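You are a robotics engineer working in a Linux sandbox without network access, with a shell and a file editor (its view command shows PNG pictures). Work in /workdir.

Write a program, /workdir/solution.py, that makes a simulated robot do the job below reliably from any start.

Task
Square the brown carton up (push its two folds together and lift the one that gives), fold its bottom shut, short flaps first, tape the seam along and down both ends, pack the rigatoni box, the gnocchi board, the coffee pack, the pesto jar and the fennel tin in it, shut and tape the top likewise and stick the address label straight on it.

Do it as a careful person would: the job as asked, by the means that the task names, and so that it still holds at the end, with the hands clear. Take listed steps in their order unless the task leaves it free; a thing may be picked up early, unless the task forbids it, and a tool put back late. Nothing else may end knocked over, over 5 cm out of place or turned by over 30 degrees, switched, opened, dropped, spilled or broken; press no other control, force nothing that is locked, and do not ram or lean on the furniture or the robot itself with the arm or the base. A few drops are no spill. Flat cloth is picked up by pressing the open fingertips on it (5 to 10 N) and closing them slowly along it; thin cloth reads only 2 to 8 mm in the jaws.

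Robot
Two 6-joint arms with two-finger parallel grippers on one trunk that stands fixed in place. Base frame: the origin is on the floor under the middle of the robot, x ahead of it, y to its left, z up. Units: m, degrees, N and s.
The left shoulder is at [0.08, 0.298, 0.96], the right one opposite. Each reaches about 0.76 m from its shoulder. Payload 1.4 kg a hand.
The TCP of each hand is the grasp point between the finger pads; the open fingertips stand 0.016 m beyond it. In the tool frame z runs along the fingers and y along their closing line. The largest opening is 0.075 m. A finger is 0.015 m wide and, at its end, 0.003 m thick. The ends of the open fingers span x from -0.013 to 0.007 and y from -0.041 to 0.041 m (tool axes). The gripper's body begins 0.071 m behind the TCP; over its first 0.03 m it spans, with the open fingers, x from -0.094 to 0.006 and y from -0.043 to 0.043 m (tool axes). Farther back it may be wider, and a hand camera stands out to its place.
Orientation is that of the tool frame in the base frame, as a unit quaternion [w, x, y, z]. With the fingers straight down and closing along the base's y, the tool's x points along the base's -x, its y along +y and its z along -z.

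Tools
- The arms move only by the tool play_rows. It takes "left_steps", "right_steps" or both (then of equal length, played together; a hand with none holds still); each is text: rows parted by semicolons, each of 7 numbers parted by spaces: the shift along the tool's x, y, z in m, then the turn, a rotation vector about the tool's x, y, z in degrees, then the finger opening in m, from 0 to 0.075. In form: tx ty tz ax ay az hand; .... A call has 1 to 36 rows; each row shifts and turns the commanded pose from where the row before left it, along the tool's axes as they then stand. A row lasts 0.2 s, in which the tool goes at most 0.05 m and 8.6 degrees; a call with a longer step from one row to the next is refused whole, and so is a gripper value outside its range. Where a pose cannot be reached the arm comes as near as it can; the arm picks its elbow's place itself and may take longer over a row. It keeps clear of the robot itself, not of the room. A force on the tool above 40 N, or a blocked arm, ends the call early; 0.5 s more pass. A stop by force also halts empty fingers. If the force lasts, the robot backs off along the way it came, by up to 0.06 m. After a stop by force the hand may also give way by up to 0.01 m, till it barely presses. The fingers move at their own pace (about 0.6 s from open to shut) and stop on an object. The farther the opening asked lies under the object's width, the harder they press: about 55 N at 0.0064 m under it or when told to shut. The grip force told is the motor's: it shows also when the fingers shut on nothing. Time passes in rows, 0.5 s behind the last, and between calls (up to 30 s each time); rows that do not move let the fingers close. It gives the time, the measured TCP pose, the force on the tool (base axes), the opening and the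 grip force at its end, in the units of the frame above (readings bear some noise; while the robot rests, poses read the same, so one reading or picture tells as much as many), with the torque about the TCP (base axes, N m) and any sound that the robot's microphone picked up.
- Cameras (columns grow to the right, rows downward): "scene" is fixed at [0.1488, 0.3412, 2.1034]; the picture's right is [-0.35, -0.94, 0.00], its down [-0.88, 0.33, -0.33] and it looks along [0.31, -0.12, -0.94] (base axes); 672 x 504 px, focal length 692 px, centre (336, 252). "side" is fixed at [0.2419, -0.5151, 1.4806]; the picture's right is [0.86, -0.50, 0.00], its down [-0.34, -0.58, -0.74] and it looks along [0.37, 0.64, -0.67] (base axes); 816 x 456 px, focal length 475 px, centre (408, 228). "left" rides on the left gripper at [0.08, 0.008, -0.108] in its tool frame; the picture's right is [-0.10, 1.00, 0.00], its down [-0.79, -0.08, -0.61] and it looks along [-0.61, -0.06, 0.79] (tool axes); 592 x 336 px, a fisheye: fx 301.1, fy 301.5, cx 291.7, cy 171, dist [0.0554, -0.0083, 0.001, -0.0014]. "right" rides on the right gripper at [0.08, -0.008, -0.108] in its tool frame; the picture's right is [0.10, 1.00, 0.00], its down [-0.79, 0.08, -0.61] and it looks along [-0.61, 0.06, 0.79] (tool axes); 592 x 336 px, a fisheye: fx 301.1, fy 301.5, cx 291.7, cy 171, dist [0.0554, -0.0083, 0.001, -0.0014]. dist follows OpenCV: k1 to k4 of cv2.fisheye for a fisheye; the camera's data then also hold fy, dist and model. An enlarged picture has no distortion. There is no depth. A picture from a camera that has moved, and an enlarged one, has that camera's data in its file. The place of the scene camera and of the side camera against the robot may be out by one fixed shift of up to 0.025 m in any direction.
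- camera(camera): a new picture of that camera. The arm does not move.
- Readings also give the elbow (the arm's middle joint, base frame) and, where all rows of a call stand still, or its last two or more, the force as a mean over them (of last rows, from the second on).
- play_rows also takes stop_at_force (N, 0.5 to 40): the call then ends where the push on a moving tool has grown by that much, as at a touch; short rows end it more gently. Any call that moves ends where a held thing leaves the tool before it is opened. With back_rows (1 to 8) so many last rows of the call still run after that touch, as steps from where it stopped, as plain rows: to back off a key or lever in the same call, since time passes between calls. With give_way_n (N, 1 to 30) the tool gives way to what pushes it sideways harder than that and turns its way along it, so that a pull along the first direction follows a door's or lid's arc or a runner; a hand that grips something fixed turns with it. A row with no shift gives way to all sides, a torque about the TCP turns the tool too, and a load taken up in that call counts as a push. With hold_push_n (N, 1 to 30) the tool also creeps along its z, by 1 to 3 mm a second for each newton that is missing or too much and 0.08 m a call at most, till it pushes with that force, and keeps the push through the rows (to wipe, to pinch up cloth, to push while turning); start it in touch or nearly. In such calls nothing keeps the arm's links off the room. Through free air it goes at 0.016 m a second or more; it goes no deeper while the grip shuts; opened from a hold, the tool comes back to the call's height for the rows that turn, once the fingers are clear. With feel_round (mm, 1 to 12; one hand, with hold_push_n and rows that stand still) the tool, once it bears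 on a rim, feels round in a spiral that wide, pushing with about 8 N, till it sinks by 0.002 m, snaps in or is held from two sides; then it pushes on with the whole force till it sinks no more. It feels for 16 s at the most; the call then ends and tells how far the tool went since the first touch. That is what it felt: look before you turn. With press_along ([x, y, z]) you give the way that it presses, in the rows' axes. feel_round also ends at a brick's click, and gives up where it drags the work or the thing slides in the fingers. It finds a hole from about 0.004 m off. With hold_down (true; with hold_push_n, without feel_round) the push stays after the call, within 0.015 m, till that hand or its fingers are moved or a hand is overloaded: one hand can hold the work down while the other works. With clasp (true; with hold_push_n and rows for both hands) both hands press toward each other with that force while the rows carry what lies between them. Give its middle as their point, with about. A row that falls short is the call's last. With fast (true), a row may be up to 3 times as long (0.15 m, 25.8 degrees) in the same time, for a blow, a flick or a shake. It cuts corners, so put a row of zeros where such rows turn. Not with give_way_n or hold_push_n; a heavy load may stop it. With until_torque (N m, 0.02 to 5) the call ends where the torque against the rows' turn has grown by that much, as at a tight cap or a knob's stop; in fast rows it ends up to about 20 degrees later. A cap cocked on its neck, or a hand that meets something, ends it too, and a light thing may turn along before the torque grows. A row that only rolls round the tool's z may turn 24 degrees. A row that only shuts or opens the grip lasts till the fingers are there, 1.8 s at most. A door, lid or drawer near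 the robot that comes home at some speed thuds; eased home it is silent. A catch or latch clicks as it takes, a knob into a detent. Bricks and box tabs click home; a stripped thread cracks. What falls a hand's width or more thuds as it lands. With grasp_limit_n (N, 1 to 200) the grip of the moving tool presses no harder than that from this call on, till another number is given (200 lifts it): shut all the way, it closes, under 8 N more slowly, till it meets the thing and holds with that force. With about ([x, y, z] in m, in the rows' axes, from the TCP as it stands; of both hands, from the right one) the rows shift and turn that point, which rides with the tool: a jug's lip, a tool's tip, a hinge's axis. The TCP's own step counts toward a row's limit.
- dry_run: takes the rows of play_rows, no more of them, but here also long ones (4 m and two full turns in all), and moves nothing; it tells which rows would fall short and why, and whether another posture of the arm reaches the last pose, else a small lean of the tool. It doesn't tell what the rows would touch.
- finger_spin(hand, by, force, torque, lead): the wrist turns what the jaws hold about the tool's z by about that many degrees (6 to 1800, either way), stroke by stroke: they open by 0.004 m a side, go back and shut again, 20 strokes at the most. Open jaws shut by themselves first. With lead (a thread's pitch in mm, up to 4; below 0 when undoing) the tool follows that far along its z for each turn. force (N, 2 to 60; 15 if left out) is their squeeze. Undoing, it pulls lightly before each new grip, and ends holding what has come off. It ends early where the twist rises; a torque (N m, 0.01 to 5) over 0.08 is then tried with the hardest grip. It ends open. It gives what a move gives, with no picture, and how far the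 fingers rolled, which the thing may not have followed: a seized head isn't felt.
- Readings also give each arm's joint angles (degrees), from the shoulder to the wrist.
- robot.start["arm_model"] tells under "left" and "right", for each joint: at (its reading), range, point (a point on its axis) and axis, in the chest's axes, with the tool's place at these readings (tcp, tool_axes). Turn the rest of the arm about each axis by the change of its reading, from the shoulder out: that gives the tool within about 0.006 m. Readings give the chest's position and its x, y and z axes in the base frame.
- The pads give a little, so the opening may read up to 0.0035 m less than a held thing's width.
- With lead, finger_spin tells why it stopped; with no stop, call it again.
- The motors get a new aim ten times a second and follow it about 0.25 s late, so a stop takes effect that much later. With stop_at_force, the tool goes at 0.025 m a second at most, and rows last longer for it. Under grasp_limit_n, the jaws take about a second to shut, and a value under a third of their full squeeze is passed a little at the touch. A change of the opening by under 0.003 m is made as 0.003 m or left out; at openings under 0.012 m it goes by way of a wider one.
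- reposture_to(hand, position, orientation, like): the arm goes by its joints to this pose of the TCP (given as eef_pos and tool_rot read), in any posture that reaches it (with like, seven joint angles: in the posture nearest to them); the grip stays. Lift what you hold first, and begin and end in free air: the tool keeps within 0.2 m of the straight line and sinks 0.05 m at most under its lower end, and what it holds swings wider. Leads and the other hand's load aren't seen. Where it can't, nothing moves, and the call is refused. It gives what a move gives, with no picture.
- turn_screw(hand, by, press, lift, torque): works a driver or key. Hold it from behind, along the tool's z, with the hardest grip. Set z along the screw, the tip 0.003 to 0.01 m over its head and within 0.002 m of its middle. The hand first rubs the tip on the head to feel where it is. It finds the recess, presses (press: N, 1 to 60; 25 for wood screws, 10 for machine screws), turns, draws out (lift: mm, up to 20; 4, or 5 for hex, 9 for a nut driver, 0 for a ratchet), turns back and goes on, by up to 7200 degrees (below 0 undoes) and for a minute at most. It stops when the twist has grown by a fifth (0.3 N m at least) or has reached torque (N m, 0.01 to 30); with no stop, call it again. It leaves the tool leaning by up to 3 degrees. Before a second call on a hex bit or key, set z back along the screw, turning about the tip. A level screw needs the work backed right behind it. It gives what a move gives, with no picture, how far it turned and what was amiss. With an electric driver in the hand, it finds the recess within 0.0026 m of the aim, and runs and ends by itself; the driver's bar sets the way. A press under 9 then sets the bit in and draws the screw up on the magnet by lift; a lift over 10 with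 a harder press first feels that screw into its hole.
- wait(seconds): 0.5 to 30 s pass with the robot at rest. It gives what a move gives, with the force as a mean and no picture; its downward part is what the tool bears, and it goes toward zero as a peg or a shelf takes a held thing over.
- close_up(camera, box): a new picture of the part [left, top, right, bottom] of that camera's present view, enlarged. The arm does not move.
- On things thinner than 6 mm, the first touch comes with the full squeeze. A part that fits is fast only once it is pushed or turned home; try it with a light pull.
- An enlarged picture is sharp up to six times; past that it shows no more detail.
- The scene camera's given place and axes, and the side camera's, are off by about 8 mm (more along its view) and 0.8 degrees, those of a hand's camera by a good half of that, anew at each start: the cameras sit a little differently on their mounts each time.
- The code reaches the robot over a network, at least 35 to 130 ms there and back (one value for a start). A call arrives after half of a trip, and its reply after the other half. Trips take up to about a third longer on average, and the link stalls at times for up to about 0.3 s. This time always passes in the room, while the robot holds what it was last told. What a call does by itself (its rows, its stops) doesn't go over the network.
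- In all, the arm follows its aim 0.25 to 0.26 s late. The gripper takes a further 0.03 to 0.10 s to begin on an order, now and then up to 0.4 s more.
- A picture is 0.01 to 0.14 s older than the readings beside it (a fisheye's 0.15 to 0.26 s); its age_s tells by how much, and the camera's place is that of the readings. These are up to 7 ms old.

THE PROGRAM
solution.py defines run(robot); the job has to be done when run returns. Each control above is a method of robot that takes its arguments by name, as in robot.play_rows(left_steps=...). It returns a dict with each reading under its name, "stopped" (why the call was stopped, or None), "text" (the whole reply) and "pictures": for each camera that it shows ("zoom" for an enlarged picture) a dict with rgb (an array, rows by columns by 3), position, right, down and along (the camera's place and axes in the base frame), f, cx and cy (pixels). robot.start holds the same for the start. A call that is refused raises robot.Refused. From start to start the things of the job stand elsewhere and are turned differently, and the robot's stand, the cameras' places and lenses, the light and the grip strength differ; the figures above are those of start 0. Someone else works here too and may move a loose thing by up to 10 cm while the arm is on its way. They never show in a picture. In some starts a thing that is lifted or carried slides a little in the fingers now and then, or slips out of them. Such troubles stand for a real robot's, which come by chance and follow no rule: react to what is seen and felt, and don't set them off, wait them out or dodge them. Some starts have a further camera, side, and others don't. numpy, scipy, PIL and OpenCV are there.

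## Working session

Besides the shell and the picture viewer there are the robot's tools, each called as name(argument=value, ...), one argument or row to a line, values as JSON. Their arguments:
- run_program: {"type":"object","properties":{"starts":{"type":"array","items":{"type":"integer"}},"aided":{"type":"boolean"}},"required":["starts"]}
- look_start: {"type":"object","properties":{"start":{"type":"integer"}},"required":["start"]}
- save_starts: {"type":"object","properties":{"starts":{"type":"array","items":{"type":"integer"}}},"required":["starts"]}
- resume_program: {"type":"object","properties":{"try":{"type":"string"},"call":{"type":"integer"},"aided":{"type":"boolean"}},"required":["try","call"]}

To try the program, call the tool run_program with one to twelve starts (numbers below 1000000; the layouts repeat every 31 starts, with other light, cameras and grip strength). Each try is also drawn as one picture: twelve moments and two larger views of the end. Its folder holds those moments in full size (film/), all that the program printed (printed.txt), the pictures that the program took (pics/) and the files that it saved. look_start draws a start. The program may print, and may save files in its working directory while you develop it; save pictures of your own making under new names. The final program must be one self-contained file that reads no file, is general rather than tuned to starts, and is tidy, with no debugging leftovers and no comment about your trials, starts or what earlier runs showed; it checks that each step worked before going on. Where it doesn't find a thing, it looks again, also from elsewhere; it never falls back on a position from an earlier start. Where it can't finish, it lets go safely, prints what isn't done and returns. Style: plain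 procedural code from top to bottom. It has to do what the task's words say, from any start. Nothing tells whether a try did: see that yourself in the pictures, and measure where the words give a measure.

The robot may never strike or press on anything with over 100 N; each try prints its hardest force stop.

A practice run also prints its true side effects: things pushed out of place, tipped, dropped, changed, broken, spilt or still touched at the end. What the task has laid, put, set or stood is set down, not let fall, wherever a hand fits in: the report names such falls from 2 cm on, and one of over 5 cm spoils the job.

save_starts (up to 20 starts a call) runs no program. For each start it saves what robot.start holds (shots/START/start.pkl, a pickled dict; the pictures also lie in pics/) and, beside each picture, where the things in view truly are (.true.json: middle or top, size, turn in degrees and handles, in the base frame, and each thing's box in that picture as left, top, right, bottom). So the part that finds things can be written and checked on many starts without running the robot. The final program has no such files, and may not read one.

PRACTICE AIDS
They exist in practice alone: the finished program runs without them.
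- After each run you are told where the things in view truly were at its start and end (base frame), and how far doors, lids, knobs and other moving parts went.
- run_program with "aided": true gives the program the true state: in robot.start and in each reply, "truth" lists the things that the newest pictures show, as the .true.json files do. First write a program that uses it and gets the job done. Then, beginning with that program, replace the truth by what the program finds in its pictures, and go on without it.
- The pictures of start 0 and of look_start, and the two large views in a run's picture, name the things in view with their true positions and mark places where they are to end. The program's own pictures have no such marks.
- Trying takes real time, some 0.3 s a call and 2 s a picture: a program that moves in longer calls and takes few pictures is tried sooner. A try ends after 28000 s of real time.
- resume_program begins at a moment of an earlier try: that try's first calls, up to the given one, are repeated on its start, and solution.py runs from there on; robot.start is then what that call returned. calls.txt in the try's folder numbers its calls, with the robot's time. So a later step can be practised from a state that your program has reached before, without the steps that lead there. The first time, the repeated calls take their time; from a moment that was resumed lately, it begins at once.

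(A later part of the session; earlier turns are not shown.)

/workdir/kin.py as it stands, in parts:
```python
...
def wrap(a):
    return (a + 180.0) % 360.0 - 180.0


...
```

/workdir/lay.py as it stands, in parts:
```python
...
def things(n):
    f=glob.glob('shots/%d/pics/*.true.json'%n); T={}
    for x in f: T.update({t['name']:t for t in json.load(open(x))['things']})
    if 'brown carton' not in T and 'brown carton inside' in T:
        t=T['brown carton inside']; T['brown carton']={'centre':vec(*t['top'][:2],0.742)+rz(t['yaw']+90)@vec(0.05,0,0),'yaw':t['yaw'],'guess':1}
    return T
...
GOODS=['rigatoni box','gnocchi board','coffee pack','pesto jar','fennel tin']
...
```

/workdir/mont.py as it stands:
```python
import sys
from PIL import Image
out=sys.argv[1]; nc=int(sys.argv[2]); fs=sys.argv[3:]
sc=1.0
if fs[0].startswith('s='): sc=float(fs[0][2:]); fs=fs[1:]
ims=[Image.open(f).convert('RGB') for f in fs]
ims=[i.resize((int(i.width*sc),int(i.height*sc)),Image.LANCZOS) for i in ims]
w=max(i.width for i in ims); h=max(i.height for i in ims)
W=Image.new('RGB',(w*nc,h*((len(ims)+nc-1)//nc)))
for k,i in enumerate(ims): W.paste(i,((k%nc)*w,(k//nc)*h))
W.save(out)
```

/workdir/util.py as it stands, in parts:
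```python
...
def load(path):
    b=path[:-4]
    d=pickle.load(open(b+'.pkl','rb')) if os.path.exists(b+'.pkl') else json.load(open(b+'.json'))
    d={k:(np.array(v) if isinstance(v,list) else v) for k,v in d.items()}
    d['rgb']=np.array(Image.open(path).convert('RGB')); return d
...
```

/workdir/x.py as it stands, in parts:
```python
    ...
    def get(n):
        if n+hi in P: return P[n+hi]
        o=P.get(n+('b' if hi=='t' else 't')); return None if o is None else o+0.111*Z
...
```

View /workdir/v/lay.png

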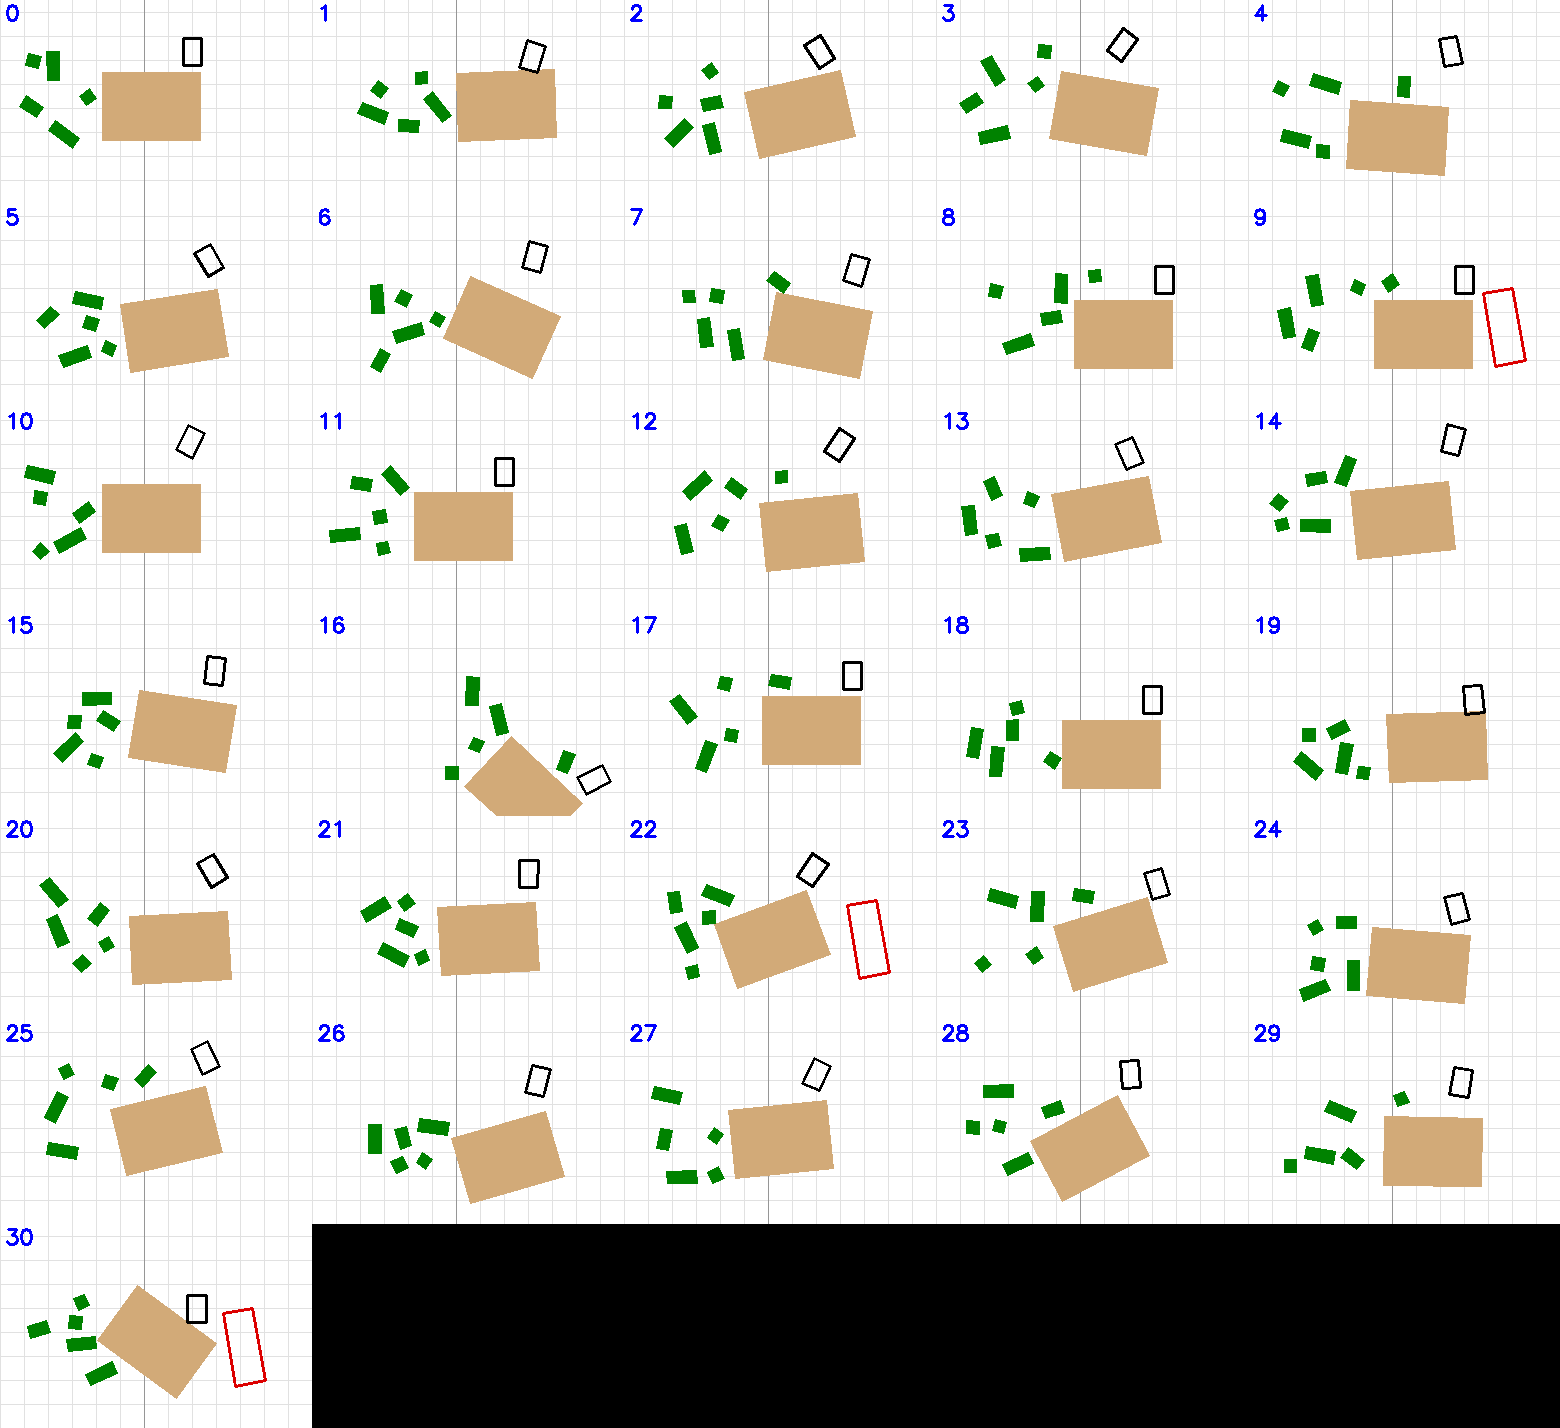

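View /workdir/v/m.png

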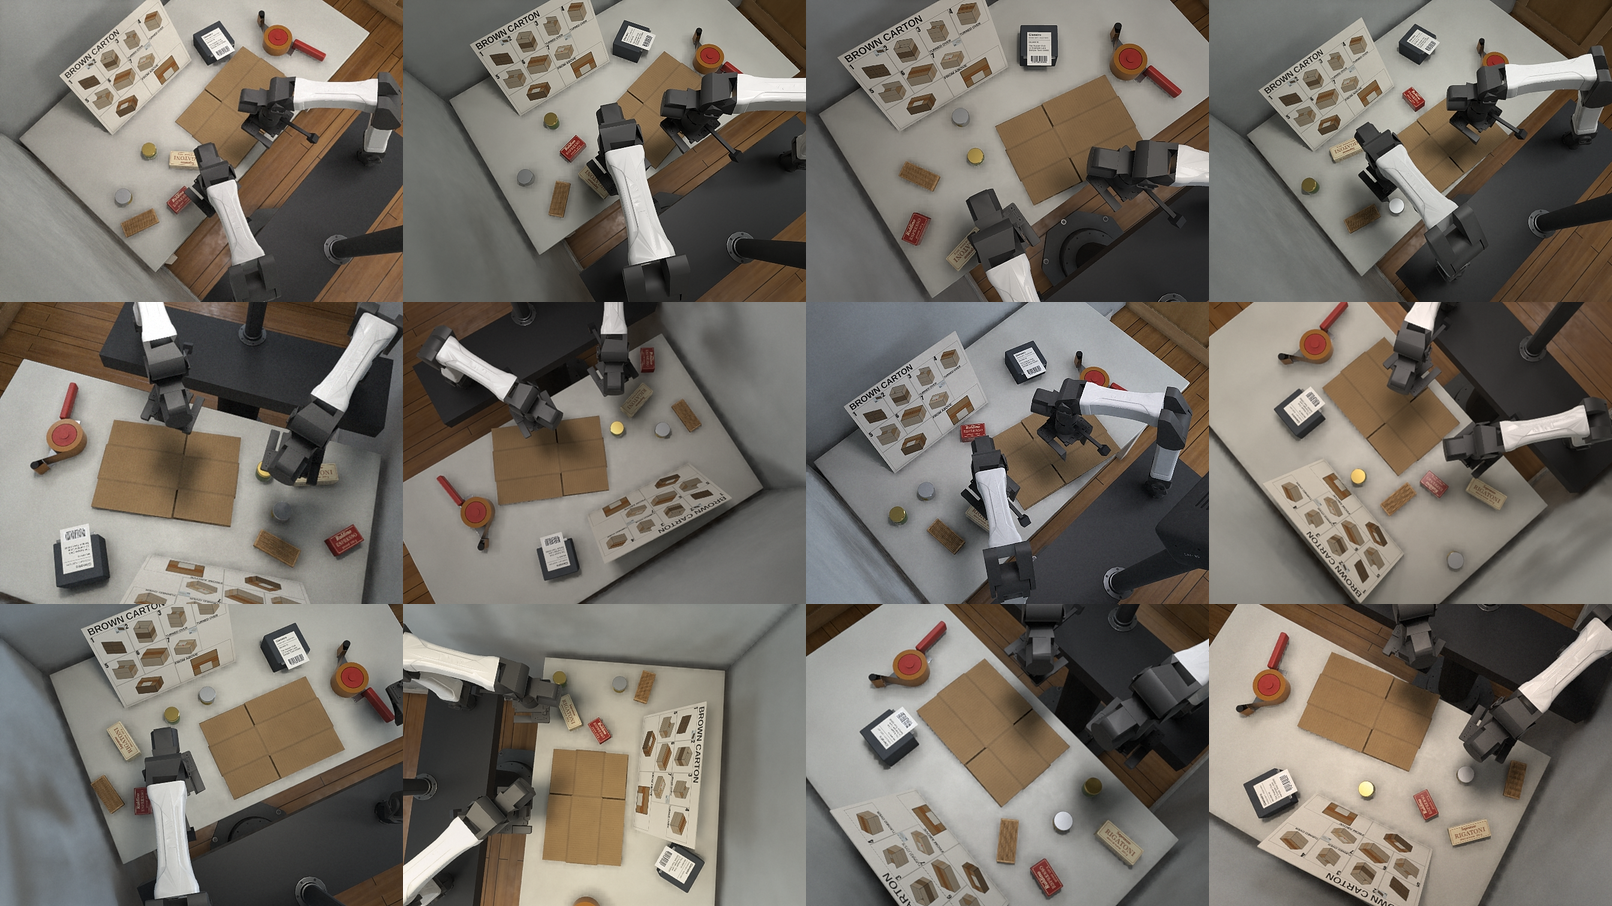

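```bash
cd /workdir; cat > t.py <<'E'
from lay import *
for n in range(31):
    T=things(n); c=T['brown carton']; s='%2d C=(%.2f,%.2f) %4.0f |'%(n,*c['centre'][:2],c['yaw'])
    for g in GOODS:
        if g not in T: s+='   ----     '; continue
        t=T[g]; d=np.array(t['centre'][:2])-[0.06,0.3]; az=np.degrees(np.arctan2(d[1],d[0]))
        s+=' %s %.2f'%(g[0],np.linalg.norm(d))+(' %3.0f'%(wrap(2*(t['yaw']-az))/2) if g[0] in 'rgc' else '')
    if 'address label' in T:
        t=T['address label']; d=np.array(t['centre'][:2])-[0.06,-0.3]; az=np.degrees(np.arctan2(d[1],d[0]))
        s+=' | L %.2f %3.0f az %3.0f'%(np.linalg.norm(d),wrap(t['yaw']+90-az),az)
    print(s)
E
python3 t.py
```

```text
 0 C=(0.51,0.06)  -90 | r 0.33  47 g 0.62  -6 c 0.48  36 p 0.49 f 0.66 | L 0.68  -8 az   8
 1 C=(0.51,-0.12)  -88 | r 0.50  65 g 0.42  62 c 0.38 -79 p 0.59 f 0.52 | L 0.66 -16 az  -1
 2 C=(0.46,-0.05)  -77 | r 0.32  25 g 0.35 -57 c 0.47 -69 p 0.60 f 0.48 | L 0.68  25 az   7
 3 C=(0.50,-0.01) -100 | r 0.33 -88 g 0.60  25 c 0.49 -75 p 0.55 f 0.69 | L 0.72 -46 az  10
 4 C=(0.38,0.06)  -94 | r 0.54  74 g 0.33  58 c 0.64  29 p 0.55 f 0.26 | L 0.68   6 az   5
 5 C=(0.41,-0.04)  -81 | r 0.26 -68 g 0.50  86 c 0.43 -59 p 0.33 f 0.40 | L 0.66  27 az   3
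 6 C=(0.47,-0.11) -114 | r 0.37 -56 g 0.50  -0 c 0.24 -33 p 0.47 f 0.50 | L 0.67 -13 az  -2
 7 C=(0.42,-0.12) -101 | r 0.35  38 g 0.36  13 c 0.66  84 p 0.51 f 0.52 | L 0.62 -11 az  -6
 8 C=(0.41,-0.10)  -90 | r 0.31 -64 g 0.58  21 c 0.45 -58 p 0.69 f 0.53 | L 0.58   5 az  -5
 9 C=(0.41,-0.04)  -90 | r 0.53   7 g 0.42  -8 c 0.33 -27 p 0.57 f 0.63 | L 0.57   0 az   0
10 C=(0.49,0.06)  -90 | r 0.34 -64 g 0.63  65 c 0.46 -47 p 0.32 f 0.54 | L 0.76 -35 az   8
11 C=(0.46,0.06)  -90 | r 0.40  72 g 0.59  46 c 0.58  71 p 0.31 f 0.44 | L 0.63  -9 az   9
12 C=(0.42,-0.10)  -84 | r 0.57 -46 g 0.35   5 c 0.58  70 p 0.70 f 0.42 | L 0.74 -33 az   0
13 C=(0.47,-0.03)  -79 | r 0.30 -66 g 0.45 -14 c 0.56  16 p 0.52 f 0.34 | L 0.71  15 az   8
14 C=(0.47,0.04)  -84 | r 0.40  86 g 0.64 -11 c 0.60 -82 p 0.44 f 0.53 | L 0.76 -18 az   4
15 C=(0.47,-0.07)  -99 | r 0.33 -49 g 0.54 -78 c 0.46  77 p 0.29 f 0.43 | L 0.65  -7 az   1
16 C=(0.25,-0.22) -133 | r 0.65  61 g 0.67  31 c 0.80  49 p 0.51 f 0.36 | L 0.34  -8 az -55
17 C=(0.46,-0.10)  -90 | r 0.29 -12 g 0.49  32 c 0.69 -70 p 0.40 f 0.60 | L 0.63   5 az  -5
18 C=(0.36,-0.04)  -90 | r 0.27 -14 g 0.37 -32 c 0.40   4 p 0.49 f 0.33 | L 0.52   0 az   0
19 C=(0.39,-0.10)  -88 | r 0.30   9 g 0.25  38 c 0.41 -54 p 0.29 f 0.38 | L 0.53   9 az  -4
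20 C=(0.40,-0.06)  -87 | r 0.42  15 g 0.58  32 c 0.49 -25 p 0.38 f 0.28 | L 0.66  30 az   1
21 C=(0.44,-0.05)  -87 | r 0.32  68 g 0.50 -62 c 0.44  78 p 0.34 f 0.54 | L 0.65  -1 az  -0
22 C=(0.41,0.06)  -70 | r 0.57  78 g 0.39  19 c 0.54  -3 p 0.24 f 0.47 | L 0.68 -44 az  10
23 C=(0.39,-0.04)  -73 | r 0.53  11 g 0.55  73 c 0.64 -70 p 0.30 f 0.33 | L 0.61  19 az  -2
24 C=(0.34,-0.02)  -95 | r 0.27  31 g 0.17 -77 c 0.46 -78 p 0.43 f 0.28 | L 0.51  11 az   4
25 C=(0.47,-0.01)  -76 | r 0.35  73 g 0.53 -33 c 0.73 -18 p 0.68 f 0.65 | L 0.73  21 az   4
26 C=(0.36,-0.13)  -74 | r 0.49 -73 g 0.40  -6 c 0.41  27 p 0.35 f 0.29 | L 0.64 -11 az  -3
27 C=(0.45,0.03)  -84 | r 0.24  77 g 0.59  66 c 0.42 -31 p 0.42 f 0.26 | L 0.67 -33 az   8
28 C=(0.38,0.04)  -62 | r 0.60  87 g 0.30 -57 c 0.55 -51 p 0.45 f 0.47 | L 0.67  -3 az   8
29 C=(0.40,-0.08)  -91 | r 0.33  80 g 0.52  77 c 0.34  75 p 0.66 f 0.31 | L 0.63 -10 az   1
30 C=(0.51,0.02) -126 | r 0.29 -42 g 0.39 -78 c 0.47  90 p 0.57 f 0.48 | L 0.55  -9 az   9
```

```bash
cd /workdir; cat cal.py; ls runs | head -50; grep -l "cal\|'left')" e*.py; cat e8.py | head -40
```

```text
from util import *
from scipy.optimize import least_squares
from scipy.ndimage import map_coordinates
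def outline(C,yaw):
    """sample points: list of candidates (n,2,3), tangent, outward"""
    e=rz(yaw+180)@X; d=rz(yaw+90)@X
    segs=[]
    def add(a,b,a2,b2,out,n):
        t=(np.arange(n)+0.5)[:,None]/n
        f=lambda v: C+v[0]*e+v[1]*d+v[2]*Z
        A=f(a)+t*(f(b)-f(a)); B=f(a2)+t*(f(b2)-f(a2))
        segs.append((np.stack([A,B],1),np.tile(unit(f(b)-f(a)),(n,1)),np.tile(out,(n,1))))
    for s in (1,-1):
        add((-0.285,s*0.142,0.0135),(-0.125,s*0.142,0.0135),(-0.285,s*0.138,0.006),(-0.125,s*0.138,0.0002),s*d,14)
        add((-0.115,s*0.142,0.0135),(-0.055,s*0.142,0.0135),(-0.115,s*0.142,0.0),(-0.055,s*0.142,0.0),s*d,5)
        add((-0.04,s*0.138,0.013),(0.115,s*0.138,0.0067),(-0.04,s*0.142,0.0),(0.115,s*0.142,0.0),s*d,14)
        add((0.119,s*0.062,0.0065),(0.119,s*0.135,0.0065),(0.119,s*0.062,0.0),(0.119,s*0.135,0.0),e,7)
        add((-0.289,s*0.062,0.0135),(-0.289,s*0.135,0.0135),(-0.289,s*0.062,0.006),(-0.289,s*0.135,0.006),-e,7)
    add((0.1225,-0.05,0.0055),(0.1225,0.05,0.0055),(0.1225,-0.05,0.001),(0.1225,0.05,0.001),e,9)
    add((-0.2925,-0.05,0.0125),(-0.2925,0.05,0.0125),(-0.2925,-0.05,0.007),(-0.2925,0.05,0.007),-e,9)
    return [np.concatenate(x) for x in zip(*segs)]
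def measure(pic,model,reach):
    cand,tan,out=model
    uv=project(pic,cand); t=project(pic,cand[:,0]+0.002*tan)-uv[:,0]; t/=np.linalg.norm(t,axis=1)[:,None]
    n=np.stack([-t[:,1],t[:,0]],1); n*=np.sign(((project(pic,cand[:,0]+0.002*out)-uv[:,0])*n).sum(1))[:,None]
    k=((uv[:,1]-uv[:,0])*n).sum(1)>0; i=np.arange(len(k)); P=cand[i,k*1]; uv=uv[i,k*1]
    s=np.arange(-reach-6,reach+6.01,0.5); xy=uv[:,None]+s[None,:,None]*n[:,None]
    img=pic['f32']; prof=cv2.remap(img,xy[...,0].astype('f4')-0.5,xy[...,1].astype('f4')-0.5,cv2.INTER_LINEAR,borderValue=0)
    ch=(prof[...,0]-prof[...,2])/(prof.sum(-1)+20); B=prof[...,2]
    g=np.zeros_like(B); g[:,2:-2]=B[:,4:]-B[:,:-4]
    ok=np.zeros(B.shape,bool); ok[:,12:-12]=(ch[:,:-24]>0.13)&(ch[:,18:-6]<0.09)&(B[:,18:-6]>55)&(ch[:,24:]<0.08)
    g2=g*ok; j=g2.argmax(1); good=g2[i,j]>12; j=np.clip(j,1,len(s)-2)
    a,b,c=g[i,j-1],g[i,j],g[i,j+1]; off=s[j]+0.5*np.clip(0.5*(a-c)/(a-2*b+c-1e-6),-1,1)
    return P[good],(uv+off[:,None]*n)[good],n[good]
MASS=[(1.47,0.5),(0.98,0.5)]
def torques(h,q):
    sh,el,pi,wr_,tcp,R=arm_points(h,q); s=SIDE[h]; A=rz(-s*q[0]); ay=A@Y
    a5=s*A@ry(q[1]+q[2]+q[3]-180)@X
    ms=[(1.47,(sh+el)/2),(0.98,(el+pi)/2),(0.47,(pi+wr_)/2),(0.4,wr_),(0.7,wr_+R@vec(0.004,0,0.07))]
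    t=lambda o,ax,k: sum(np.cross(p-o,vec(0,0,-9.81*m))@ax for m,p in ms[k:])
    return vec(0,t(sh,ay,0),t(el,ay,1),t(pi,ay,2),t(wr_,a5,4),t(wr_,-s*R[:,2],4))
def campose(pic,h,dq,mount):
    q=pic['qq']; p0,R0=pic['pose']; p1,R1=arm_points(h,q)[4:]; p2,R2=arm_points(h,q+dq)[4:]
    Rt=R2@R1.T@R0; pt=p0+p2-p1
    M=R0.T@np.array([pic['right'],pic['down'],pic['along']]).T; c=R0.T@(pic['position']-p0)
    M=Rt@turn(mount[3:])@M
    return dict(pic,position=pt+Rt@(c+mount[:3]),right=M[:,0],down=M[:,1],along=M[:,2])
def freepose(pic,x):
    M=turn(x[3:])@np.array([pic['right'],pic['down'],pic['along']]).T
    return dict(pic,position=pic['position']+x[:3],right=M[:,0],down=M[:,1],along=M[:,2])
def resid(pic,m): return ((project(pic,m[0])-m[1])*m[2]).sum(1)
if __name__=='__main__':
  model=outline(vec(0.41,-0.045,0.74),-90)
  store={}
  for st in (9,40,71):
    for h in SIDE:
        pics=[load(f) for f in sorted(glob.glob(f'runs/008_start{st}/c_{h}_*.png'))]
        for p in pics: p['f32']=p['rgb'].astype('f4'); p['qq']=solve_arm(h,*p['pose'])[0]; p['tau']=torques(h,p['qq'])
        ms=[]
        for p in pics:
            x=np.zeros(6)
            for reach in (30,20,10,5,3):
                m=measure(freepose(p,x),model,reach)
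                x=least_squares(lambda x: np.r_[resid(freepose(p,x),m),x[:3]/0.02,x[3:]/5],x,loss='soft_l1',f_scale=0.5).x
            ms.append(m); p['rms']=np.sqrt(np.median(resid(freepose(p,x),m)**2)); p['x']=x
        store[st,h]=([{k:v for k,v in p.items() if k not in('rgb','f32')} for p in pics],ms)
        print(st,h,[(len(m[0]),round(float(p['rms']),2)) for p,m in zip(pics,ms)])
  pickle.dump(store,open('cal.pkl','wb'))
003_start0
004_start0
005_start9
006_start9
007_start9
008_start40
008_start71
008_start9
009_start9
010_start9
011_start9
012_start9
013_start9
014_start9
015_start9
016_start9
017_start9
018_start9
019_start9
020_start9
021_start9
022_start9
023_start9
024_start9
025_start9
026_start9
027_start9
028_start9
029_start9
030_start9
031_start9
032_start9
033_start9
034_start9
035_start9
036_start9
037_start9
038_start9
039_start9
040_start9
041_start9
042_start9
043_start9
044_start9
045_start9
046_start9
047_start9
e11.py
e12.py
e13.py
e14.py
e15.py
e16.py
e17.py
e18.py
e19.py
e22.py
e24.py
e3.py
e4.py
e5.py
e6.py
e7.py
e8.py
e9.py
def look(n):
    shot(n,'side',vec(0.41,-0.05,0.82),0.42); angles(n)
def run(robot):
    begin(robot); cal9()
    C=vec(0.41,-0.045,0.74)
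    def L(a,f,shift=0):
        tl=35+max(0,a-75)*0.6
        return pushing('left',tip(C+vec(0,0.126-shift,0.003*np.sin(np.radians(tl))),rx(-tl)@DOWN),-f*Y-4*Z)
    def Rr(a,f,up=0.006):
        s,c=np.sin(np.radians(a)),np.cos(np.radians(a))
        el=np.degrees(np.arctan2(0.17*s,0.24+0.17*c)); R=rx(-8-0.5*el)@DOWN
        fold=C+vec(0,-0.12-0.17*c-0.003,0.003+0.17*s+0.003+up)
        return pushing('right',tip(fold+R@vec(0,0,0.009)-0.003*Y,R),f*(rx(-el)@Y))
    l,r=L(2,0),Rr(2,0,0)
    play({'left':[(l[0]+0.01*Y+0.06*Z,l[1],0),(l[0]+0.004*Y+0.006*Z,l[1],0)],'right':[(r[0]-0.012*Y+0.06*Z,r[1],0),(r[0]-0.012*Y,r[1],0)]},step=0.025,rest=1)
    play({'left':[L(2,0)]},step=0.006)
    play({'left':[L(2,4),L(2,14),L(2,28)],'right':[Rr(2,5,0),Rr(2,14,0.002),Rr(2,28,0.010)]},step=0.008,rest=1)
    look('a0')
    for k,(a,f) in enumerate([(10,22),(20,16),(35,10),(60,6),(90,4)]):
        play({'left':[L(a,f)],'right':[Rr(a,f)]},step=0.012,rest=1)
        look('a%d'%(k+1))
    mark('sq')
    for top in (90,105,120):
        play({'left':[L(a,4) for a in range(80,top+1,5)],'right':[Rr(a,4) for a in range(80,top+1,5)]},step=0.015,rest=1)
        look('b%d'%top)
        play({'right':[Rr(a,0) for a in range(top,top-41,-10)]},step=0.015,rest=1)
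        look('c%d'%top)
    call('wait',seconds=10); look('d')
```

```bash
cd /workdir; cat runs/047_start9/calls.txt | tail -5; cat runs/047_start9/log.txt | tail -30 | cut -c1-200; python3 - <<'E'
import pickle
s=pickle.load(open('shots/9/start.pkl','rb'))
print(s.keys()); print(s['arm_model']['left']); print({k:(v if k!='rgb' else v.shape) for k,v in s['pictures']['left'].items()})
E
```

```text
123 242.4 s play_rows
124 244.9 s play_rows
125 247.1 s play_rows
126 247.2 s close_up
127 247.5 s close_up
gun {'centre': [0.439, -0.471, 1.009], 'yaw': 25.0, 'tilt': 0} w 0.0218 F [-2.   3.  -5.7] M [-0.28, 0.21, -0.03] FL [ 0.2 -0.6  0. ] ['red tape gun']
MARK gun call 65 t 143.0
box [ 0.421  -0.1205  0.937 ] 49.5 b
MARK hold call 69 t 149.3
EASED right call 70 [ 0.5774 -0.51    1.0497] [-36.  61.  14.  78.  47.  35.] 0deg 30mm
EASED right call 70 [ 0.6124 -0.4183  1.1097] [-25.  55.  14.  73.  44.  16.] 0deg 40mm
drop 0.021228511579225895
MARK ready call 77 t 166.9
p04_wall bbf=90.3 bw=91.3 fbf=90.3 lbf=90.0 ltf=0.0 lw=88.7 rbf=90.0 rw=88.9 {'centre': [0.362, -0.186, 0.881], 'yaw': -41.0, 'tilt': 90}
edge 0.007994970986633654
p05_half bbf=90.3 bw=91.3 fbf=90.3 lbf=90.0 ltf=0.0 lw=88.7 rbf=90.0 rw=88.9 {'centre': [0.362, -0.186, 0.881], 'yaw': -41.0, 'tilt': 90}
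MARK half call 88 t 182.2
p06_top bbf=90.3 btf=0.5 bw=91.3 fbf=90.3 lbf=90.0 ltf=0.0 lw=88.7 rbf=90.0 rw=88.7 {'centre': [0.363, -0.186, 0.881], 'yaw': -41.0, 'tilt': 90}
MARK top call 94 t 194.1
p07_over bbf=90.3 btf=0.5 bw=91.3 fbf=90.3 lbf=90.0 ltf=0.0 lw=88.7 rbf=90.0 rw=88.7 {'centre': [0.363, -0.186, 0.881], 'yaw': -41.0, 'tilt': 90}
far wall -0.003676801411633651
p08_down bbf=90.3 btf=0.5 bw=91.3 fbf=90.2 lbf=90.0 ltf=0.0 lw=88.8 rbf=90.0 rw=88.7 {'centre': [0.363, -0.186, 0.881], 'yaw': -41.0, 'tilt': 90}
MARK down call 103 t 208.2
e 0.13236954633703069
p09_c0 bbf=90.3 btf=0.5 bw=91.3 fbf=90.2 lbf=90.0 ltf=0.0 lw=88.7 rbf=90.0 rw=88.7 {'centre': [0.363, -0.186, 0.881], 'yaw': -41.0, 'tilt': 90}
p10_c52 bbf=90.3 btf=0.5 bw=91.3 fbf=90.2 lbf=90.0 ltf=0.0 lw=88.7 rbf=90.0 rw=88.7 {'centre': [0.363, -0.186, 0.881], 'yaw': -41.0, 'tilt': 90}
p11_c62 bbf=90.3 btf=0.5 bw=91.3 fbf=90.2 lbf=90.0 ltf=0.0 lw=88.8 rbf=90.0 rw=88.7 {'centre': [0.363, -0.186, 0.881], 'yaw': -41.0, 'tilt': 90}
p12_c72 bbf=90.3 btf=0.5 bw=91.2 fbf=90.2 lbf=90.0 ltf=0.0 lw=88.8 rbf=90.0 rw=88.8 {'centre': [0.365, -0.184, 0.881], 'yaw': -41.0, 'tilt': 90}
p13_c82 bbf=90.3 btf=0.5 bw=91.2 fbf=90.2 lbf=90.0 ltf=0.0 lw=88.8 rbf=90.0 rw=88.8 {'centre': [0.365, -0.185, 0.881], 'yaw': -41.0, 'tilt': 90}
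p14_c82 bbf=90.3 btf=0.5 bw=91.2 fbf=90.2 lbf=90.0 ltf=0.0 lw=88.8 rbf=90.0 rw=88.8 {'centre': [0.365, -0.185, 0.881], 'yaw': -41.0, 'tilt': 90}
p15_up bbf=90.3 btf=1.2 bw=91.2 fbf=90.2 lbf=90.0 ltf=-0.0 lw=88.8 rbf=90.0 rw=88.8 {'centre': [0.394, -0.221, 0.881], 'yaw': -38.0, 'tilt': 90}
MARK cut call 118 t 225.3
gun {'centre': [0.444, -0.463, 0.769], 'yaw': 21.0, 'tilt': 0} w 0.0699 F [ 0.4  0.6 -2.8] M [-0.06, 0.0, -0.04] FL [-0.4 -1.   0. ] ['red tape gun']
p16_back bbf=90.3 btf=1.2 bw=91.2 fbf=90.2 ftf=-0.8 lbf=90.0 ltf=-0.0 lw=88.8 rbf=90.0 rtf=0.0 rw=88.8 {'centre': [0.394, -0.221, 0.881], 'yaw': -38.0, 'tilt': 90}
MARK back call 127 t 247.1
dict_keys(['stopped', 'text', 'time_s', 'left_eef_pos', 'left_tool_rot', 'left_ft_force', 'left_moment', 'left_grip_width', 'left_gripper_force', 'left_joint angles', 'left_elbow', 'right_eef_pos', 'right_tool_rot', 'right_ft_force', 'right_moment', 'right_grip_width', 'right_gripper_force', 'right_joint angles', 'right_elbow', 'chest position', 'chest axes', 'pictures', 'arm_model'])
{'at': [15.18, 12.01, 0.0, 94.23, 73.5, 90.12, 14.94], 'range': [[-148.0, 173.0], [-88.0, 118.0], [0.0, 0.0], [2.0, 175.0], [-88.0, 88.0], [2.0, 178.0], [-118.0, 118.0]], 'point': [[0.06, 0.3, -0.0409], [0.0793, 0.2947, 0.0], [0.0793, 0.2947, 0.0], [0.1323, 0.2804, 0.2582], [0.3755, 0.2144, 0.2473], [0.414, 0.204, 0.1735], [0.376, 0.2143, 0.138]], 'axis': [[0.0, 0.0, -1.0], [0.2618, 0.9651, 0.0], [0.0, 0.0, 0.0], [0.2618, 0.9651, 0.0], [0.2618, 0.9651, 0.0], [0.9651, -0.2618, 0.0045], [-0.0049, -0.0008, 1.0]], 'slides': [False, False, False, False, False, False, False], 'tcp': [0.3327, 0.2146, 0.0068], 'tool_axes': [[-1.0, 0.0042, -0.0049], [0.0042, 1.0, 0.0008], [0.0049, 0.0008, -1.0]]}
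{'position': array([0.2528, 0.2224, 1.0747]), 'right': array([1.016e-01, 9.948e-01, 2.000e-04]), 'down': array([ 0.7836, -0.0801,  0.6162]), 'along': array([ 0.613 , -0.0624, -0.7877]), 'f': 301.1, 'cx': 291.7, 'cy': 171.0, 'fy': 301.5, 'dist': array([ 0.0554, -0.0083,  0.001 , -0.0014]), 'model': 'fisheye', 'age_s': 0.169, 'rgb': (336, 592, 3)}
```

```bash
cd /workdir; python3 - <<'E'
import pickle,numpy as np
np.set_printoptions(precision=2,suppress=True)
for n in range(31):
    s=pickle.load(open('shots/%d/start.pkl'%n,'rb')); p=s['pictures']['scene']
    print(n,np.array(p['position']),np.array(p['along']),round(p['f']),p['rgb'].shape,p.get('model'),p.get('dist'),'side' in s['pictures'],np.array(s['left_eef_pos']),np.array(s['right_eef_pos']),s['pictures']['left']['rgb'].shape[:2],round(s['pictures']['left']['f']),s['pictures']['left'].get('model'))
E
python3 mont.py v/m.png 4 s=0.6 $(for n in 13 14 15 16 17 18 19 20 22 24 26 27 28 29 30 25; do echo shots/$n/pics/000_scene.png; done)
```

```text
0 [0.15 0.34 2.1 ] [ 0.31 -0.12 -0.94] 692 (504, 672, 3) None None True [0.29 0.27 0.97] [ 0.27 -0.01  0.97] (336, 592) 301 fisheye
1 [0.2  0.32 2.08] [ 0.21 -0.22 -0.95] 647 (504, 672, 3) None None True [0.3  0.15 0.97] [ 0.31 -0.12  0.97] (336, 592) 301 fisheye
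2 [0.22 0.3  1.73] [ 0.24 -0.16 -0.96] 456 (504, 672, 3) None None True [0.28 0.18 1.  ] [ 0.27 -0.04  0.97] (336, 592) 301 fisheye
3 [0.4  0.2  1.79] [ 0.16 -0.11 -0.98] 549 (504, 672, 3) None None True [0.31 0.24 0.99] [ 0.27 -0.05  0.97] (336, 592) 301 fisheye
4 [0.16 0.37 1.8 ] [ 0.25 -0.24 -0.94] 488 (504, 672, 3) None None True [0.32 0.27 0.97] [ 0.27 -0.03  0.97] (336, 592) 301 fisheye
5 [0.75 0.09 1.8 ] [-0.37 -0.11 -0.92] 622 (504, 672, 3) None None True [0.35 0.18 0.97] [ 0.32 -0.11  0.97] (336, 592) 301 fisheye
6 [ 0.7  -0.11  2.14] [-0.12  0.08 -0.99] 632 (504, 672, 3) None None True [0.31 0.12 0.97] [ 0.3  -0.14  0.97] (336, 592) 301 fisheye
7 [0.1  0.31 2.09] [ 0.28 -0.27 -0.92] 692 (504, 672, 3) None None True [0.32 0.11 0.97] [ 0.3  -0.15  0.97] (336, 592) 301 fisheye
8 [0.58 0.12 2.16] [-0.08 -0.09 -0.99] 692 (504, 672, 3) None None True [0.31 0.12 0.97] [ 0.3  -0.15  1.02] (336, 592) 301 fisheye
9 [0.28 0.19 1.8 ] [ 0.15 -0.07 -0.99] 527 (504, 672, 3) None None True [0.33 0.21 0.97] [ 0.28 -0.43  0.96] (336, 592) 301 fisheye
10 [0.56 0.06 1.85] [-0.01  0.09 -1.  ] 490 (504, 672, 3) None None True [0.29 0.27 0.97] [ 0.27 -0.04  0.97] (336, 592) 301 fisheye
11 [0.68 0.3  1.78] [-0.18 -0.21 -0.96] 582 (504, 672, 3) None None True [0.3  0.26 1.03] [ 0.27 -0.01  0.97] (336, 592) 301 fisheye
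12 [0.63 0.1  1.84] [-0.13 -0.07 -0.99] 554 (504, 672, 3) None None True [0.35 0.18 0.97] [ 0.26 -0.09  1.  ] (336, 592) 301 fisheye
13 [0.29 0.27 1.78] [ 0.15 -0.17 -0.98] 439 (504, 672, 3) None None True [0.33 0.22 0.97] [ 0.27 -0.04  0.97] (336, 592) 301 fisheye
14 [0.34 0.19 1.86] [ 0.18 -0.02 -0.98] 569 (504, 672, 3) None None True [0.31 0.24 1.03] [ 0.27 -0.01  0.97] (336, 592) 301 fisheye
15 [0.51 0.11 2.14] [-0.01 -0.12 -0.99] 659 (504, 672, 3) None None True [0.34 0.2  0.97] [ 0.31 -0.12  1.  ] (336, 592) 301 fisheye
16 [ 0.07 -0.01  1.82] [ 0.24 -0.11 -0.96] 585 (504, 672, 3) None None True [ 0.27 -0.01  0.97] [ 0.33 -0.43  0.97] (336, 592) 301 fisheye
17 [0.31 0.15 1.82] [ 0.17 -0.12 -0.98] 539 (504, 672, 3) None None True [0.26 0.08 0.99] [ 0.25 -0.11  1.03] (336, 592) 301 fisheye
18 [0.11 0.06 1.81] [ 0.24  0.04 -0.97] 599 (504, 672, 3) None None True [0.35 0.26 0.97] [ 0.27 -0.04  0.97] (336, 592) 301 fisheye
19 [0.04 0.01 1.46] [ 0.49  0.07 -0.87] 300 (504, 672, 3) None None True [0.35 0.18 0.97] [ 0.31 -0.12  0.97] (336, 592) 301 fisheye
20 [0.25 0.29 1.81] [ 0.24 -0.26 -0.94] 588 (504, 672, 3) None None True [0.37 0.2  0.97] [ 0.32 -0.09  0.97] (336, 592) 301 fisheye
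21 [0.65 0.05 1.81] [-0.25 -0.05 -0.97] 606 (504, 672, 3) None None True [0.33 0.22 0.97] [ 0.32 -0.09  0.97] (336, 592) 301 fisheye
22 [0.35 0.01 1.77] [ 0.1   0.07 -0.99] 529 (504, 672, 3) None None True [0.31 0.24 1.03] [ 0.3  -0.4   0.99] (336, 592) 301 fisheye
23 [0.07 0.12 2.16] [ 0.27 -0.05 -0.96] 692 (504, 672, 3) None None True [0.29 0.16 1.01] [ 0.32 -0.11  0.97] (336, 592) 301 fisheye
24 [ 0.14 -0.13  1.8 ] [ 0.2   0.22 -0.95] 564 (504, 672, 3) None None True [0.32 0.23 1.02] [ 0.32 -0.09  0.97] (336, 592) 301 fisheye
25 [ 0.62 -0.    1.84] [-0.1   0.09 -0.99] 381 (504, 672, 3) None None True [0.33 0.21 0.97] [ 0.31 -0.12  0.97] (336, 592) 301 fisheye
26 [ 0.23 -0.12  1.81] [ 0.16  0.03 -0.99] 532 (504, 672, 3) None None True [0.25 0.11 1.02] [ 0.35 -0.18  0.97] (336, 592) 301 fisheye
27 [ 0.56 -0.08  1.84] [-0.03  0.22 -0.97] 456 (504, 672, 3) None None True [0.3  0.3  0.99] [ 0.27 -0.01  0.97] (336, 592) 301 fisheye
28 [0.2  0.24 1.8 ] [ 0.26 -0.07 -0.96] 570 (504, 672, 3) None None True [0.31 0.24 0.97] [ 0.27 -0.05  0.97] (336, 592) 301 fisheye
29 [0.1  0.1  2.17] [ 0.22 -0.02 -0.97] 692 (504, 672, 3) None None True [0.35 0.18 0.97] [ 0.32 -0.09  0.97] (336, 592) 301 fisheye
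30 [0.28 0.18 1.79] [ 0.22 -0.05 -0.97] 692 (504, 672, 3) None None True [0.34 0.21 0.97] [ 0.29 -0.41  0.99] (336, 592) 301 fisheye
```

View /workdir/v/m.png

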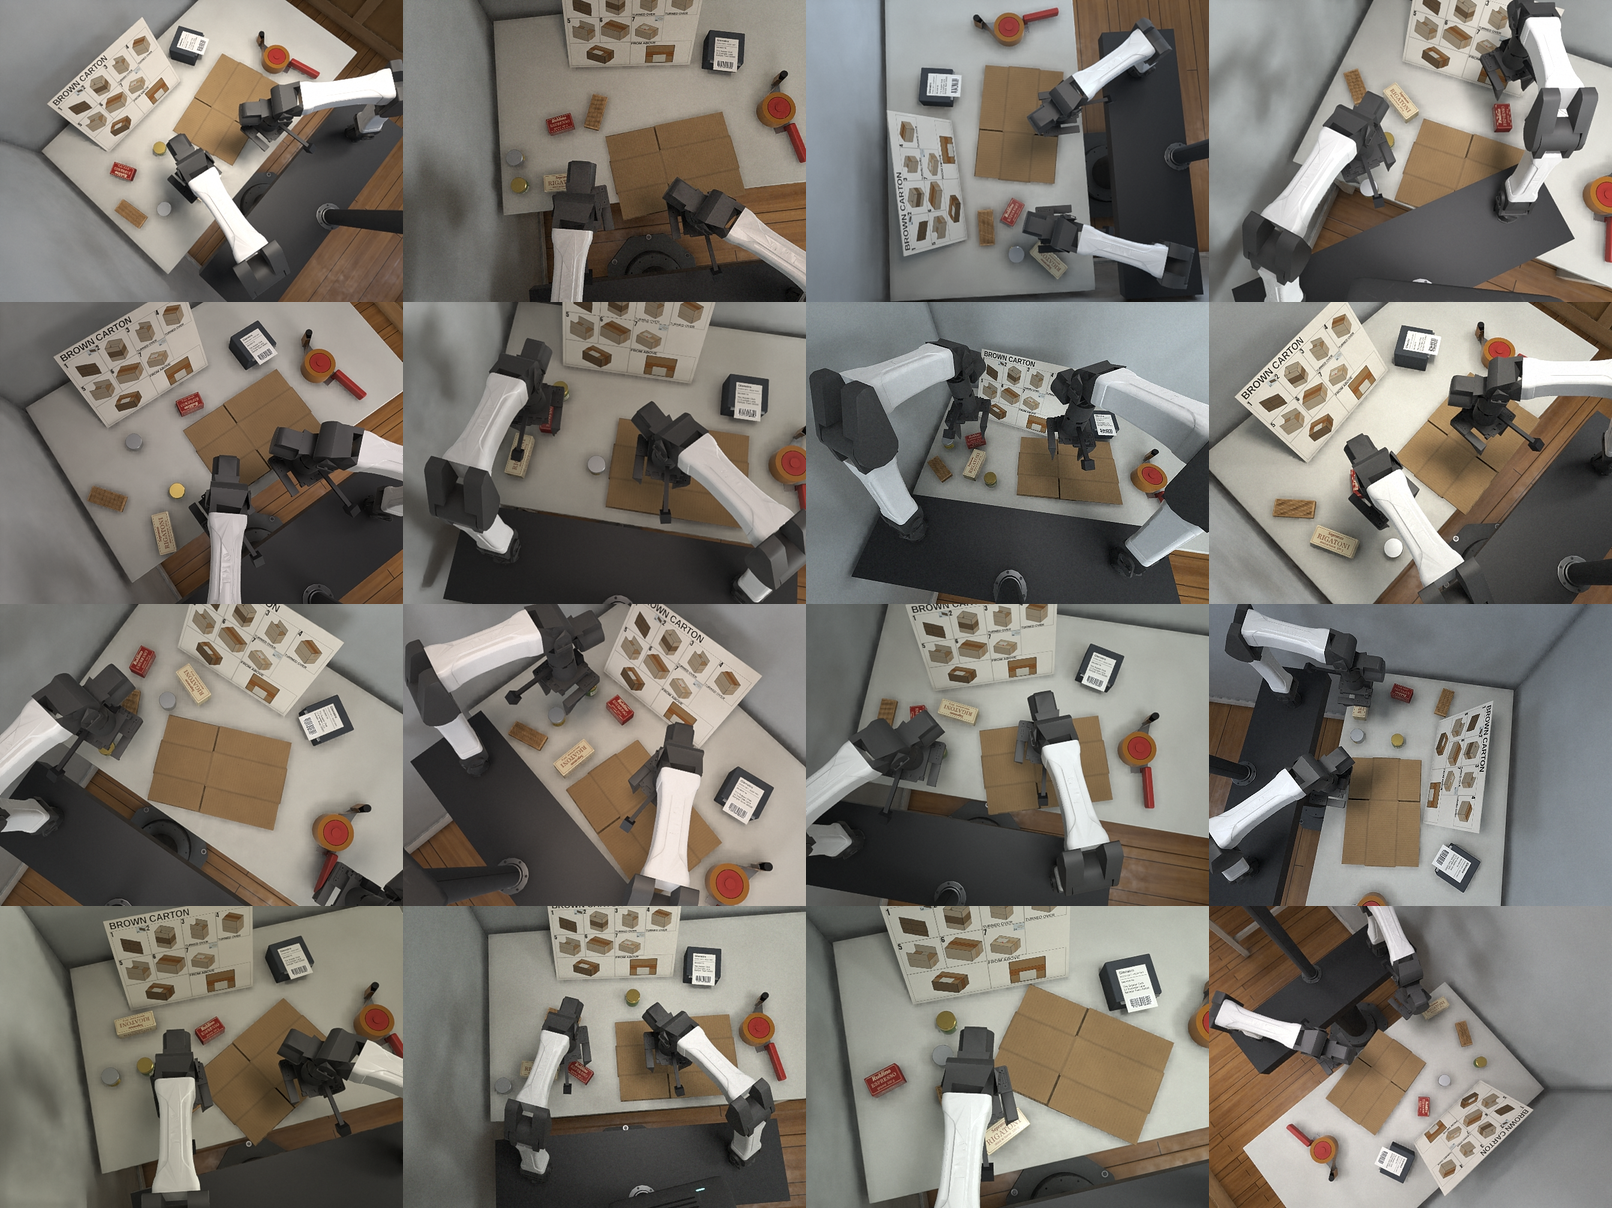

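```bash
cd /workdir; python3 mont.py v/m.png 3 s=0.9 shots/9/pics/000_left.png shots/5/pics/000_right.png runs/008_start9/c_right_0*.png runs/008_start9/c_right_3*.png runs/047_start9/left1.png runs/047_start9/right1.png; ls runs/008_start9; cat e4.py | head -30
```

```text
c_left_00.pkl
c_left_00.png
c_left_01.pkl
c_left_01.png
c_left_02.pkl
c_left_02.png
c_left_03.pkl
c_left_03.png
c_left_04.pkl
c_left_04.png
c_left_05.pkl
c_left_05.png
c_left_06.pkl
c_left_06.png
c_left_07.pkl
c_left_07.png
c_left_08.pkl
c_left_08.png
c_left_09.pkl
c_left_09.png
c_left_10.pkl
c_left_10.png
c_left_11.pkl
c_left_11.png
c_left_12.pkl
c_left_12.png
c_left_13.pkl
c_left_13.png
c_left_14.pkl
c_left_14.png
c_left_15.pkl
c_left_15.png
c_right_00.pkl
c_right_00.png
c_right_01.pkl
c_right_01.png
c_right_02.pkl
c_right_02.png
c_right_03.pkl
c_right_03.png
c_right_04.pkl
c_right_04.png
c_right_05.pkl
c_right_05.png
c_right_06.pkl
c_right_06.png
c_right_07.pkl
c_right_07.png
c_right_08.pkl
c_right_08.png
c_right_09.pkl
c_right_09.png
c_right_10.pkl
c_right_10.png
c_right_11.pkl
c_right_11.png
c_right_12.pkl
c_right_12.png
c_right_13.pkl
c_right_13.png
c_right_14.pkl
c_right_14.png
c_right_15.pkl
c_right_15.png
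calls.txt
film
film.png
pics
printed.txt
scene.pkl
scene.png
scenez.pkl
scenez.png
side.pkl
side.png
sidez.pkl
sidez.png
solution.py
trace.txt
truth.pkl
Q= {'left': [[-5.5, 13.6, 110.4, 54.3, 54.4, -3.0], [7.6, 11.4, 119.0, 36.9, 76.9, -2.1], [26.2, 1.2, 106.1, 55.4, 82.7, -16.7], [44.3, 8.6, 101.0, 51.5, 88.2, -8.1], [43.1, 21.3, 94.4, 60.6, 72.7, -21.4], [37.9, 28.9, 59.9, 73.2, 92.6, -45.8], [17.0, 21.6, 82.5, 70.3, 80.8, -85.7], [50.1, 12.6, 85.3, 78.7, 89.1, -89.3], [50.8, 12.8, 101.8, 32.2, 106.6, -73.8], [42.4, -19.6, 151.4, 8.0, 82.8, -91.7], [-1.3, -31.9, 131.8, 51.9, 54.1, -75.5], [13.2, 31.7, 87.9, 25.3, 51.0, -55.1], [61.4, 19.5, 89.0, 68.4, 117.9, -5.4], [39.1, 55.3, 34.2, 79.2, 105.7, 13.1], [23.8, 7.0, 127.8, 29.2, 62.1, 28.1], [9.8, -3.6, 141.0, 21.2, 59.1, 49.6]], 'right': [[39.9, -19.9, 146.8, 8.9, 93.1, -34.7], [56.4, 0.3, 132.2, 17.8, 114.4, -15.0], [39.6, -9.2, 133.2, 44.3, 121.1, -51.3], [29.1, -29.7, 152.6, 33.6, 117.4, -54.3], [-4.9, 5.0, 105.5, 49.3, 92.7, -52.2], [19.3, -1.7, 122.2, 36.4, 67.9, -77.6], [1.8, 5.0, 120.6, 15.2, 51.1, -65.1], [-15.5, -19.5, 131.1, 27.5, 53.9, -53.6], [-9.4, 12.7, 88.1, 76.5, 71.9, -2.3], [-8.2, 9.2, 87.9, 80.3, 68.0, -34.5], [17.2, 15.9, 95.0, 78.0, 108.7, -3.3], [8.6, 19.9, 75.2, 79.5, 69.0, 36.5], [-17.3, 28.2, 104.2, 70.3, 62.9, 49.1], [8.6, -4.9, 115.5, 57.5, 79.8, 49.9], [32.0, 33.3, 52.6, 70.8, 92.1, -87.2], [-23.7, -12.8, 146.5, 13.9, 35.4, -106.1]]}
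def joint_path(h,q1,n=6):
    q0=solve_arm(h,*S.cmd[h])[0]
    return [arm_points(h,q0+(np.array(q1)-q0)*(i+1)/n)[4:] for i in range(n)]
def run(robot):
    begin(robot)
    park={'left':[-25,-5,110,60,90,0],'right':[-25,-5,110,60,90,0]}
    S.grip={'left':0.0,'right':0.0}
    play({h:joint_path(h,park[h]) for h in SIDE})
    shot('scene','scene'); shot('side','side')
    shot('scenez','scene',vec(0.41,-0.13,0.75),0.3); shot('sidez','side',vec(0.41,-0.13,0.75),0.35)
    for h in SIDE:
        for k,q in enumerate(Q[h]):
            play({h:joint_path(h,q)},step=0.04,swing=8,rest=2)
            p=call('camera',camera=h)['pictures'][h]
            p['q']=S.last[h+'_joint angles']; p['pose']=pose(h)
            save(p,'c_%s_%02d'%(h,k))
        play({h:joint_path(h,park[h])})
    pickle.dump(TRUTH,open('truth.pkl','wb'))Traceback (most recent call last):
  File "/workdir/mont.py", line 6, in <module>
    ims=[Image.open(f).convert('RGB') for f in fs]
         ~~~~~~~~~~^^^
    fp = builtins.open(filename, "rb")
FileNotFoundError: [Errno 2] No such file or directory: 'runs/008_start9/c_right_3*.png'
```

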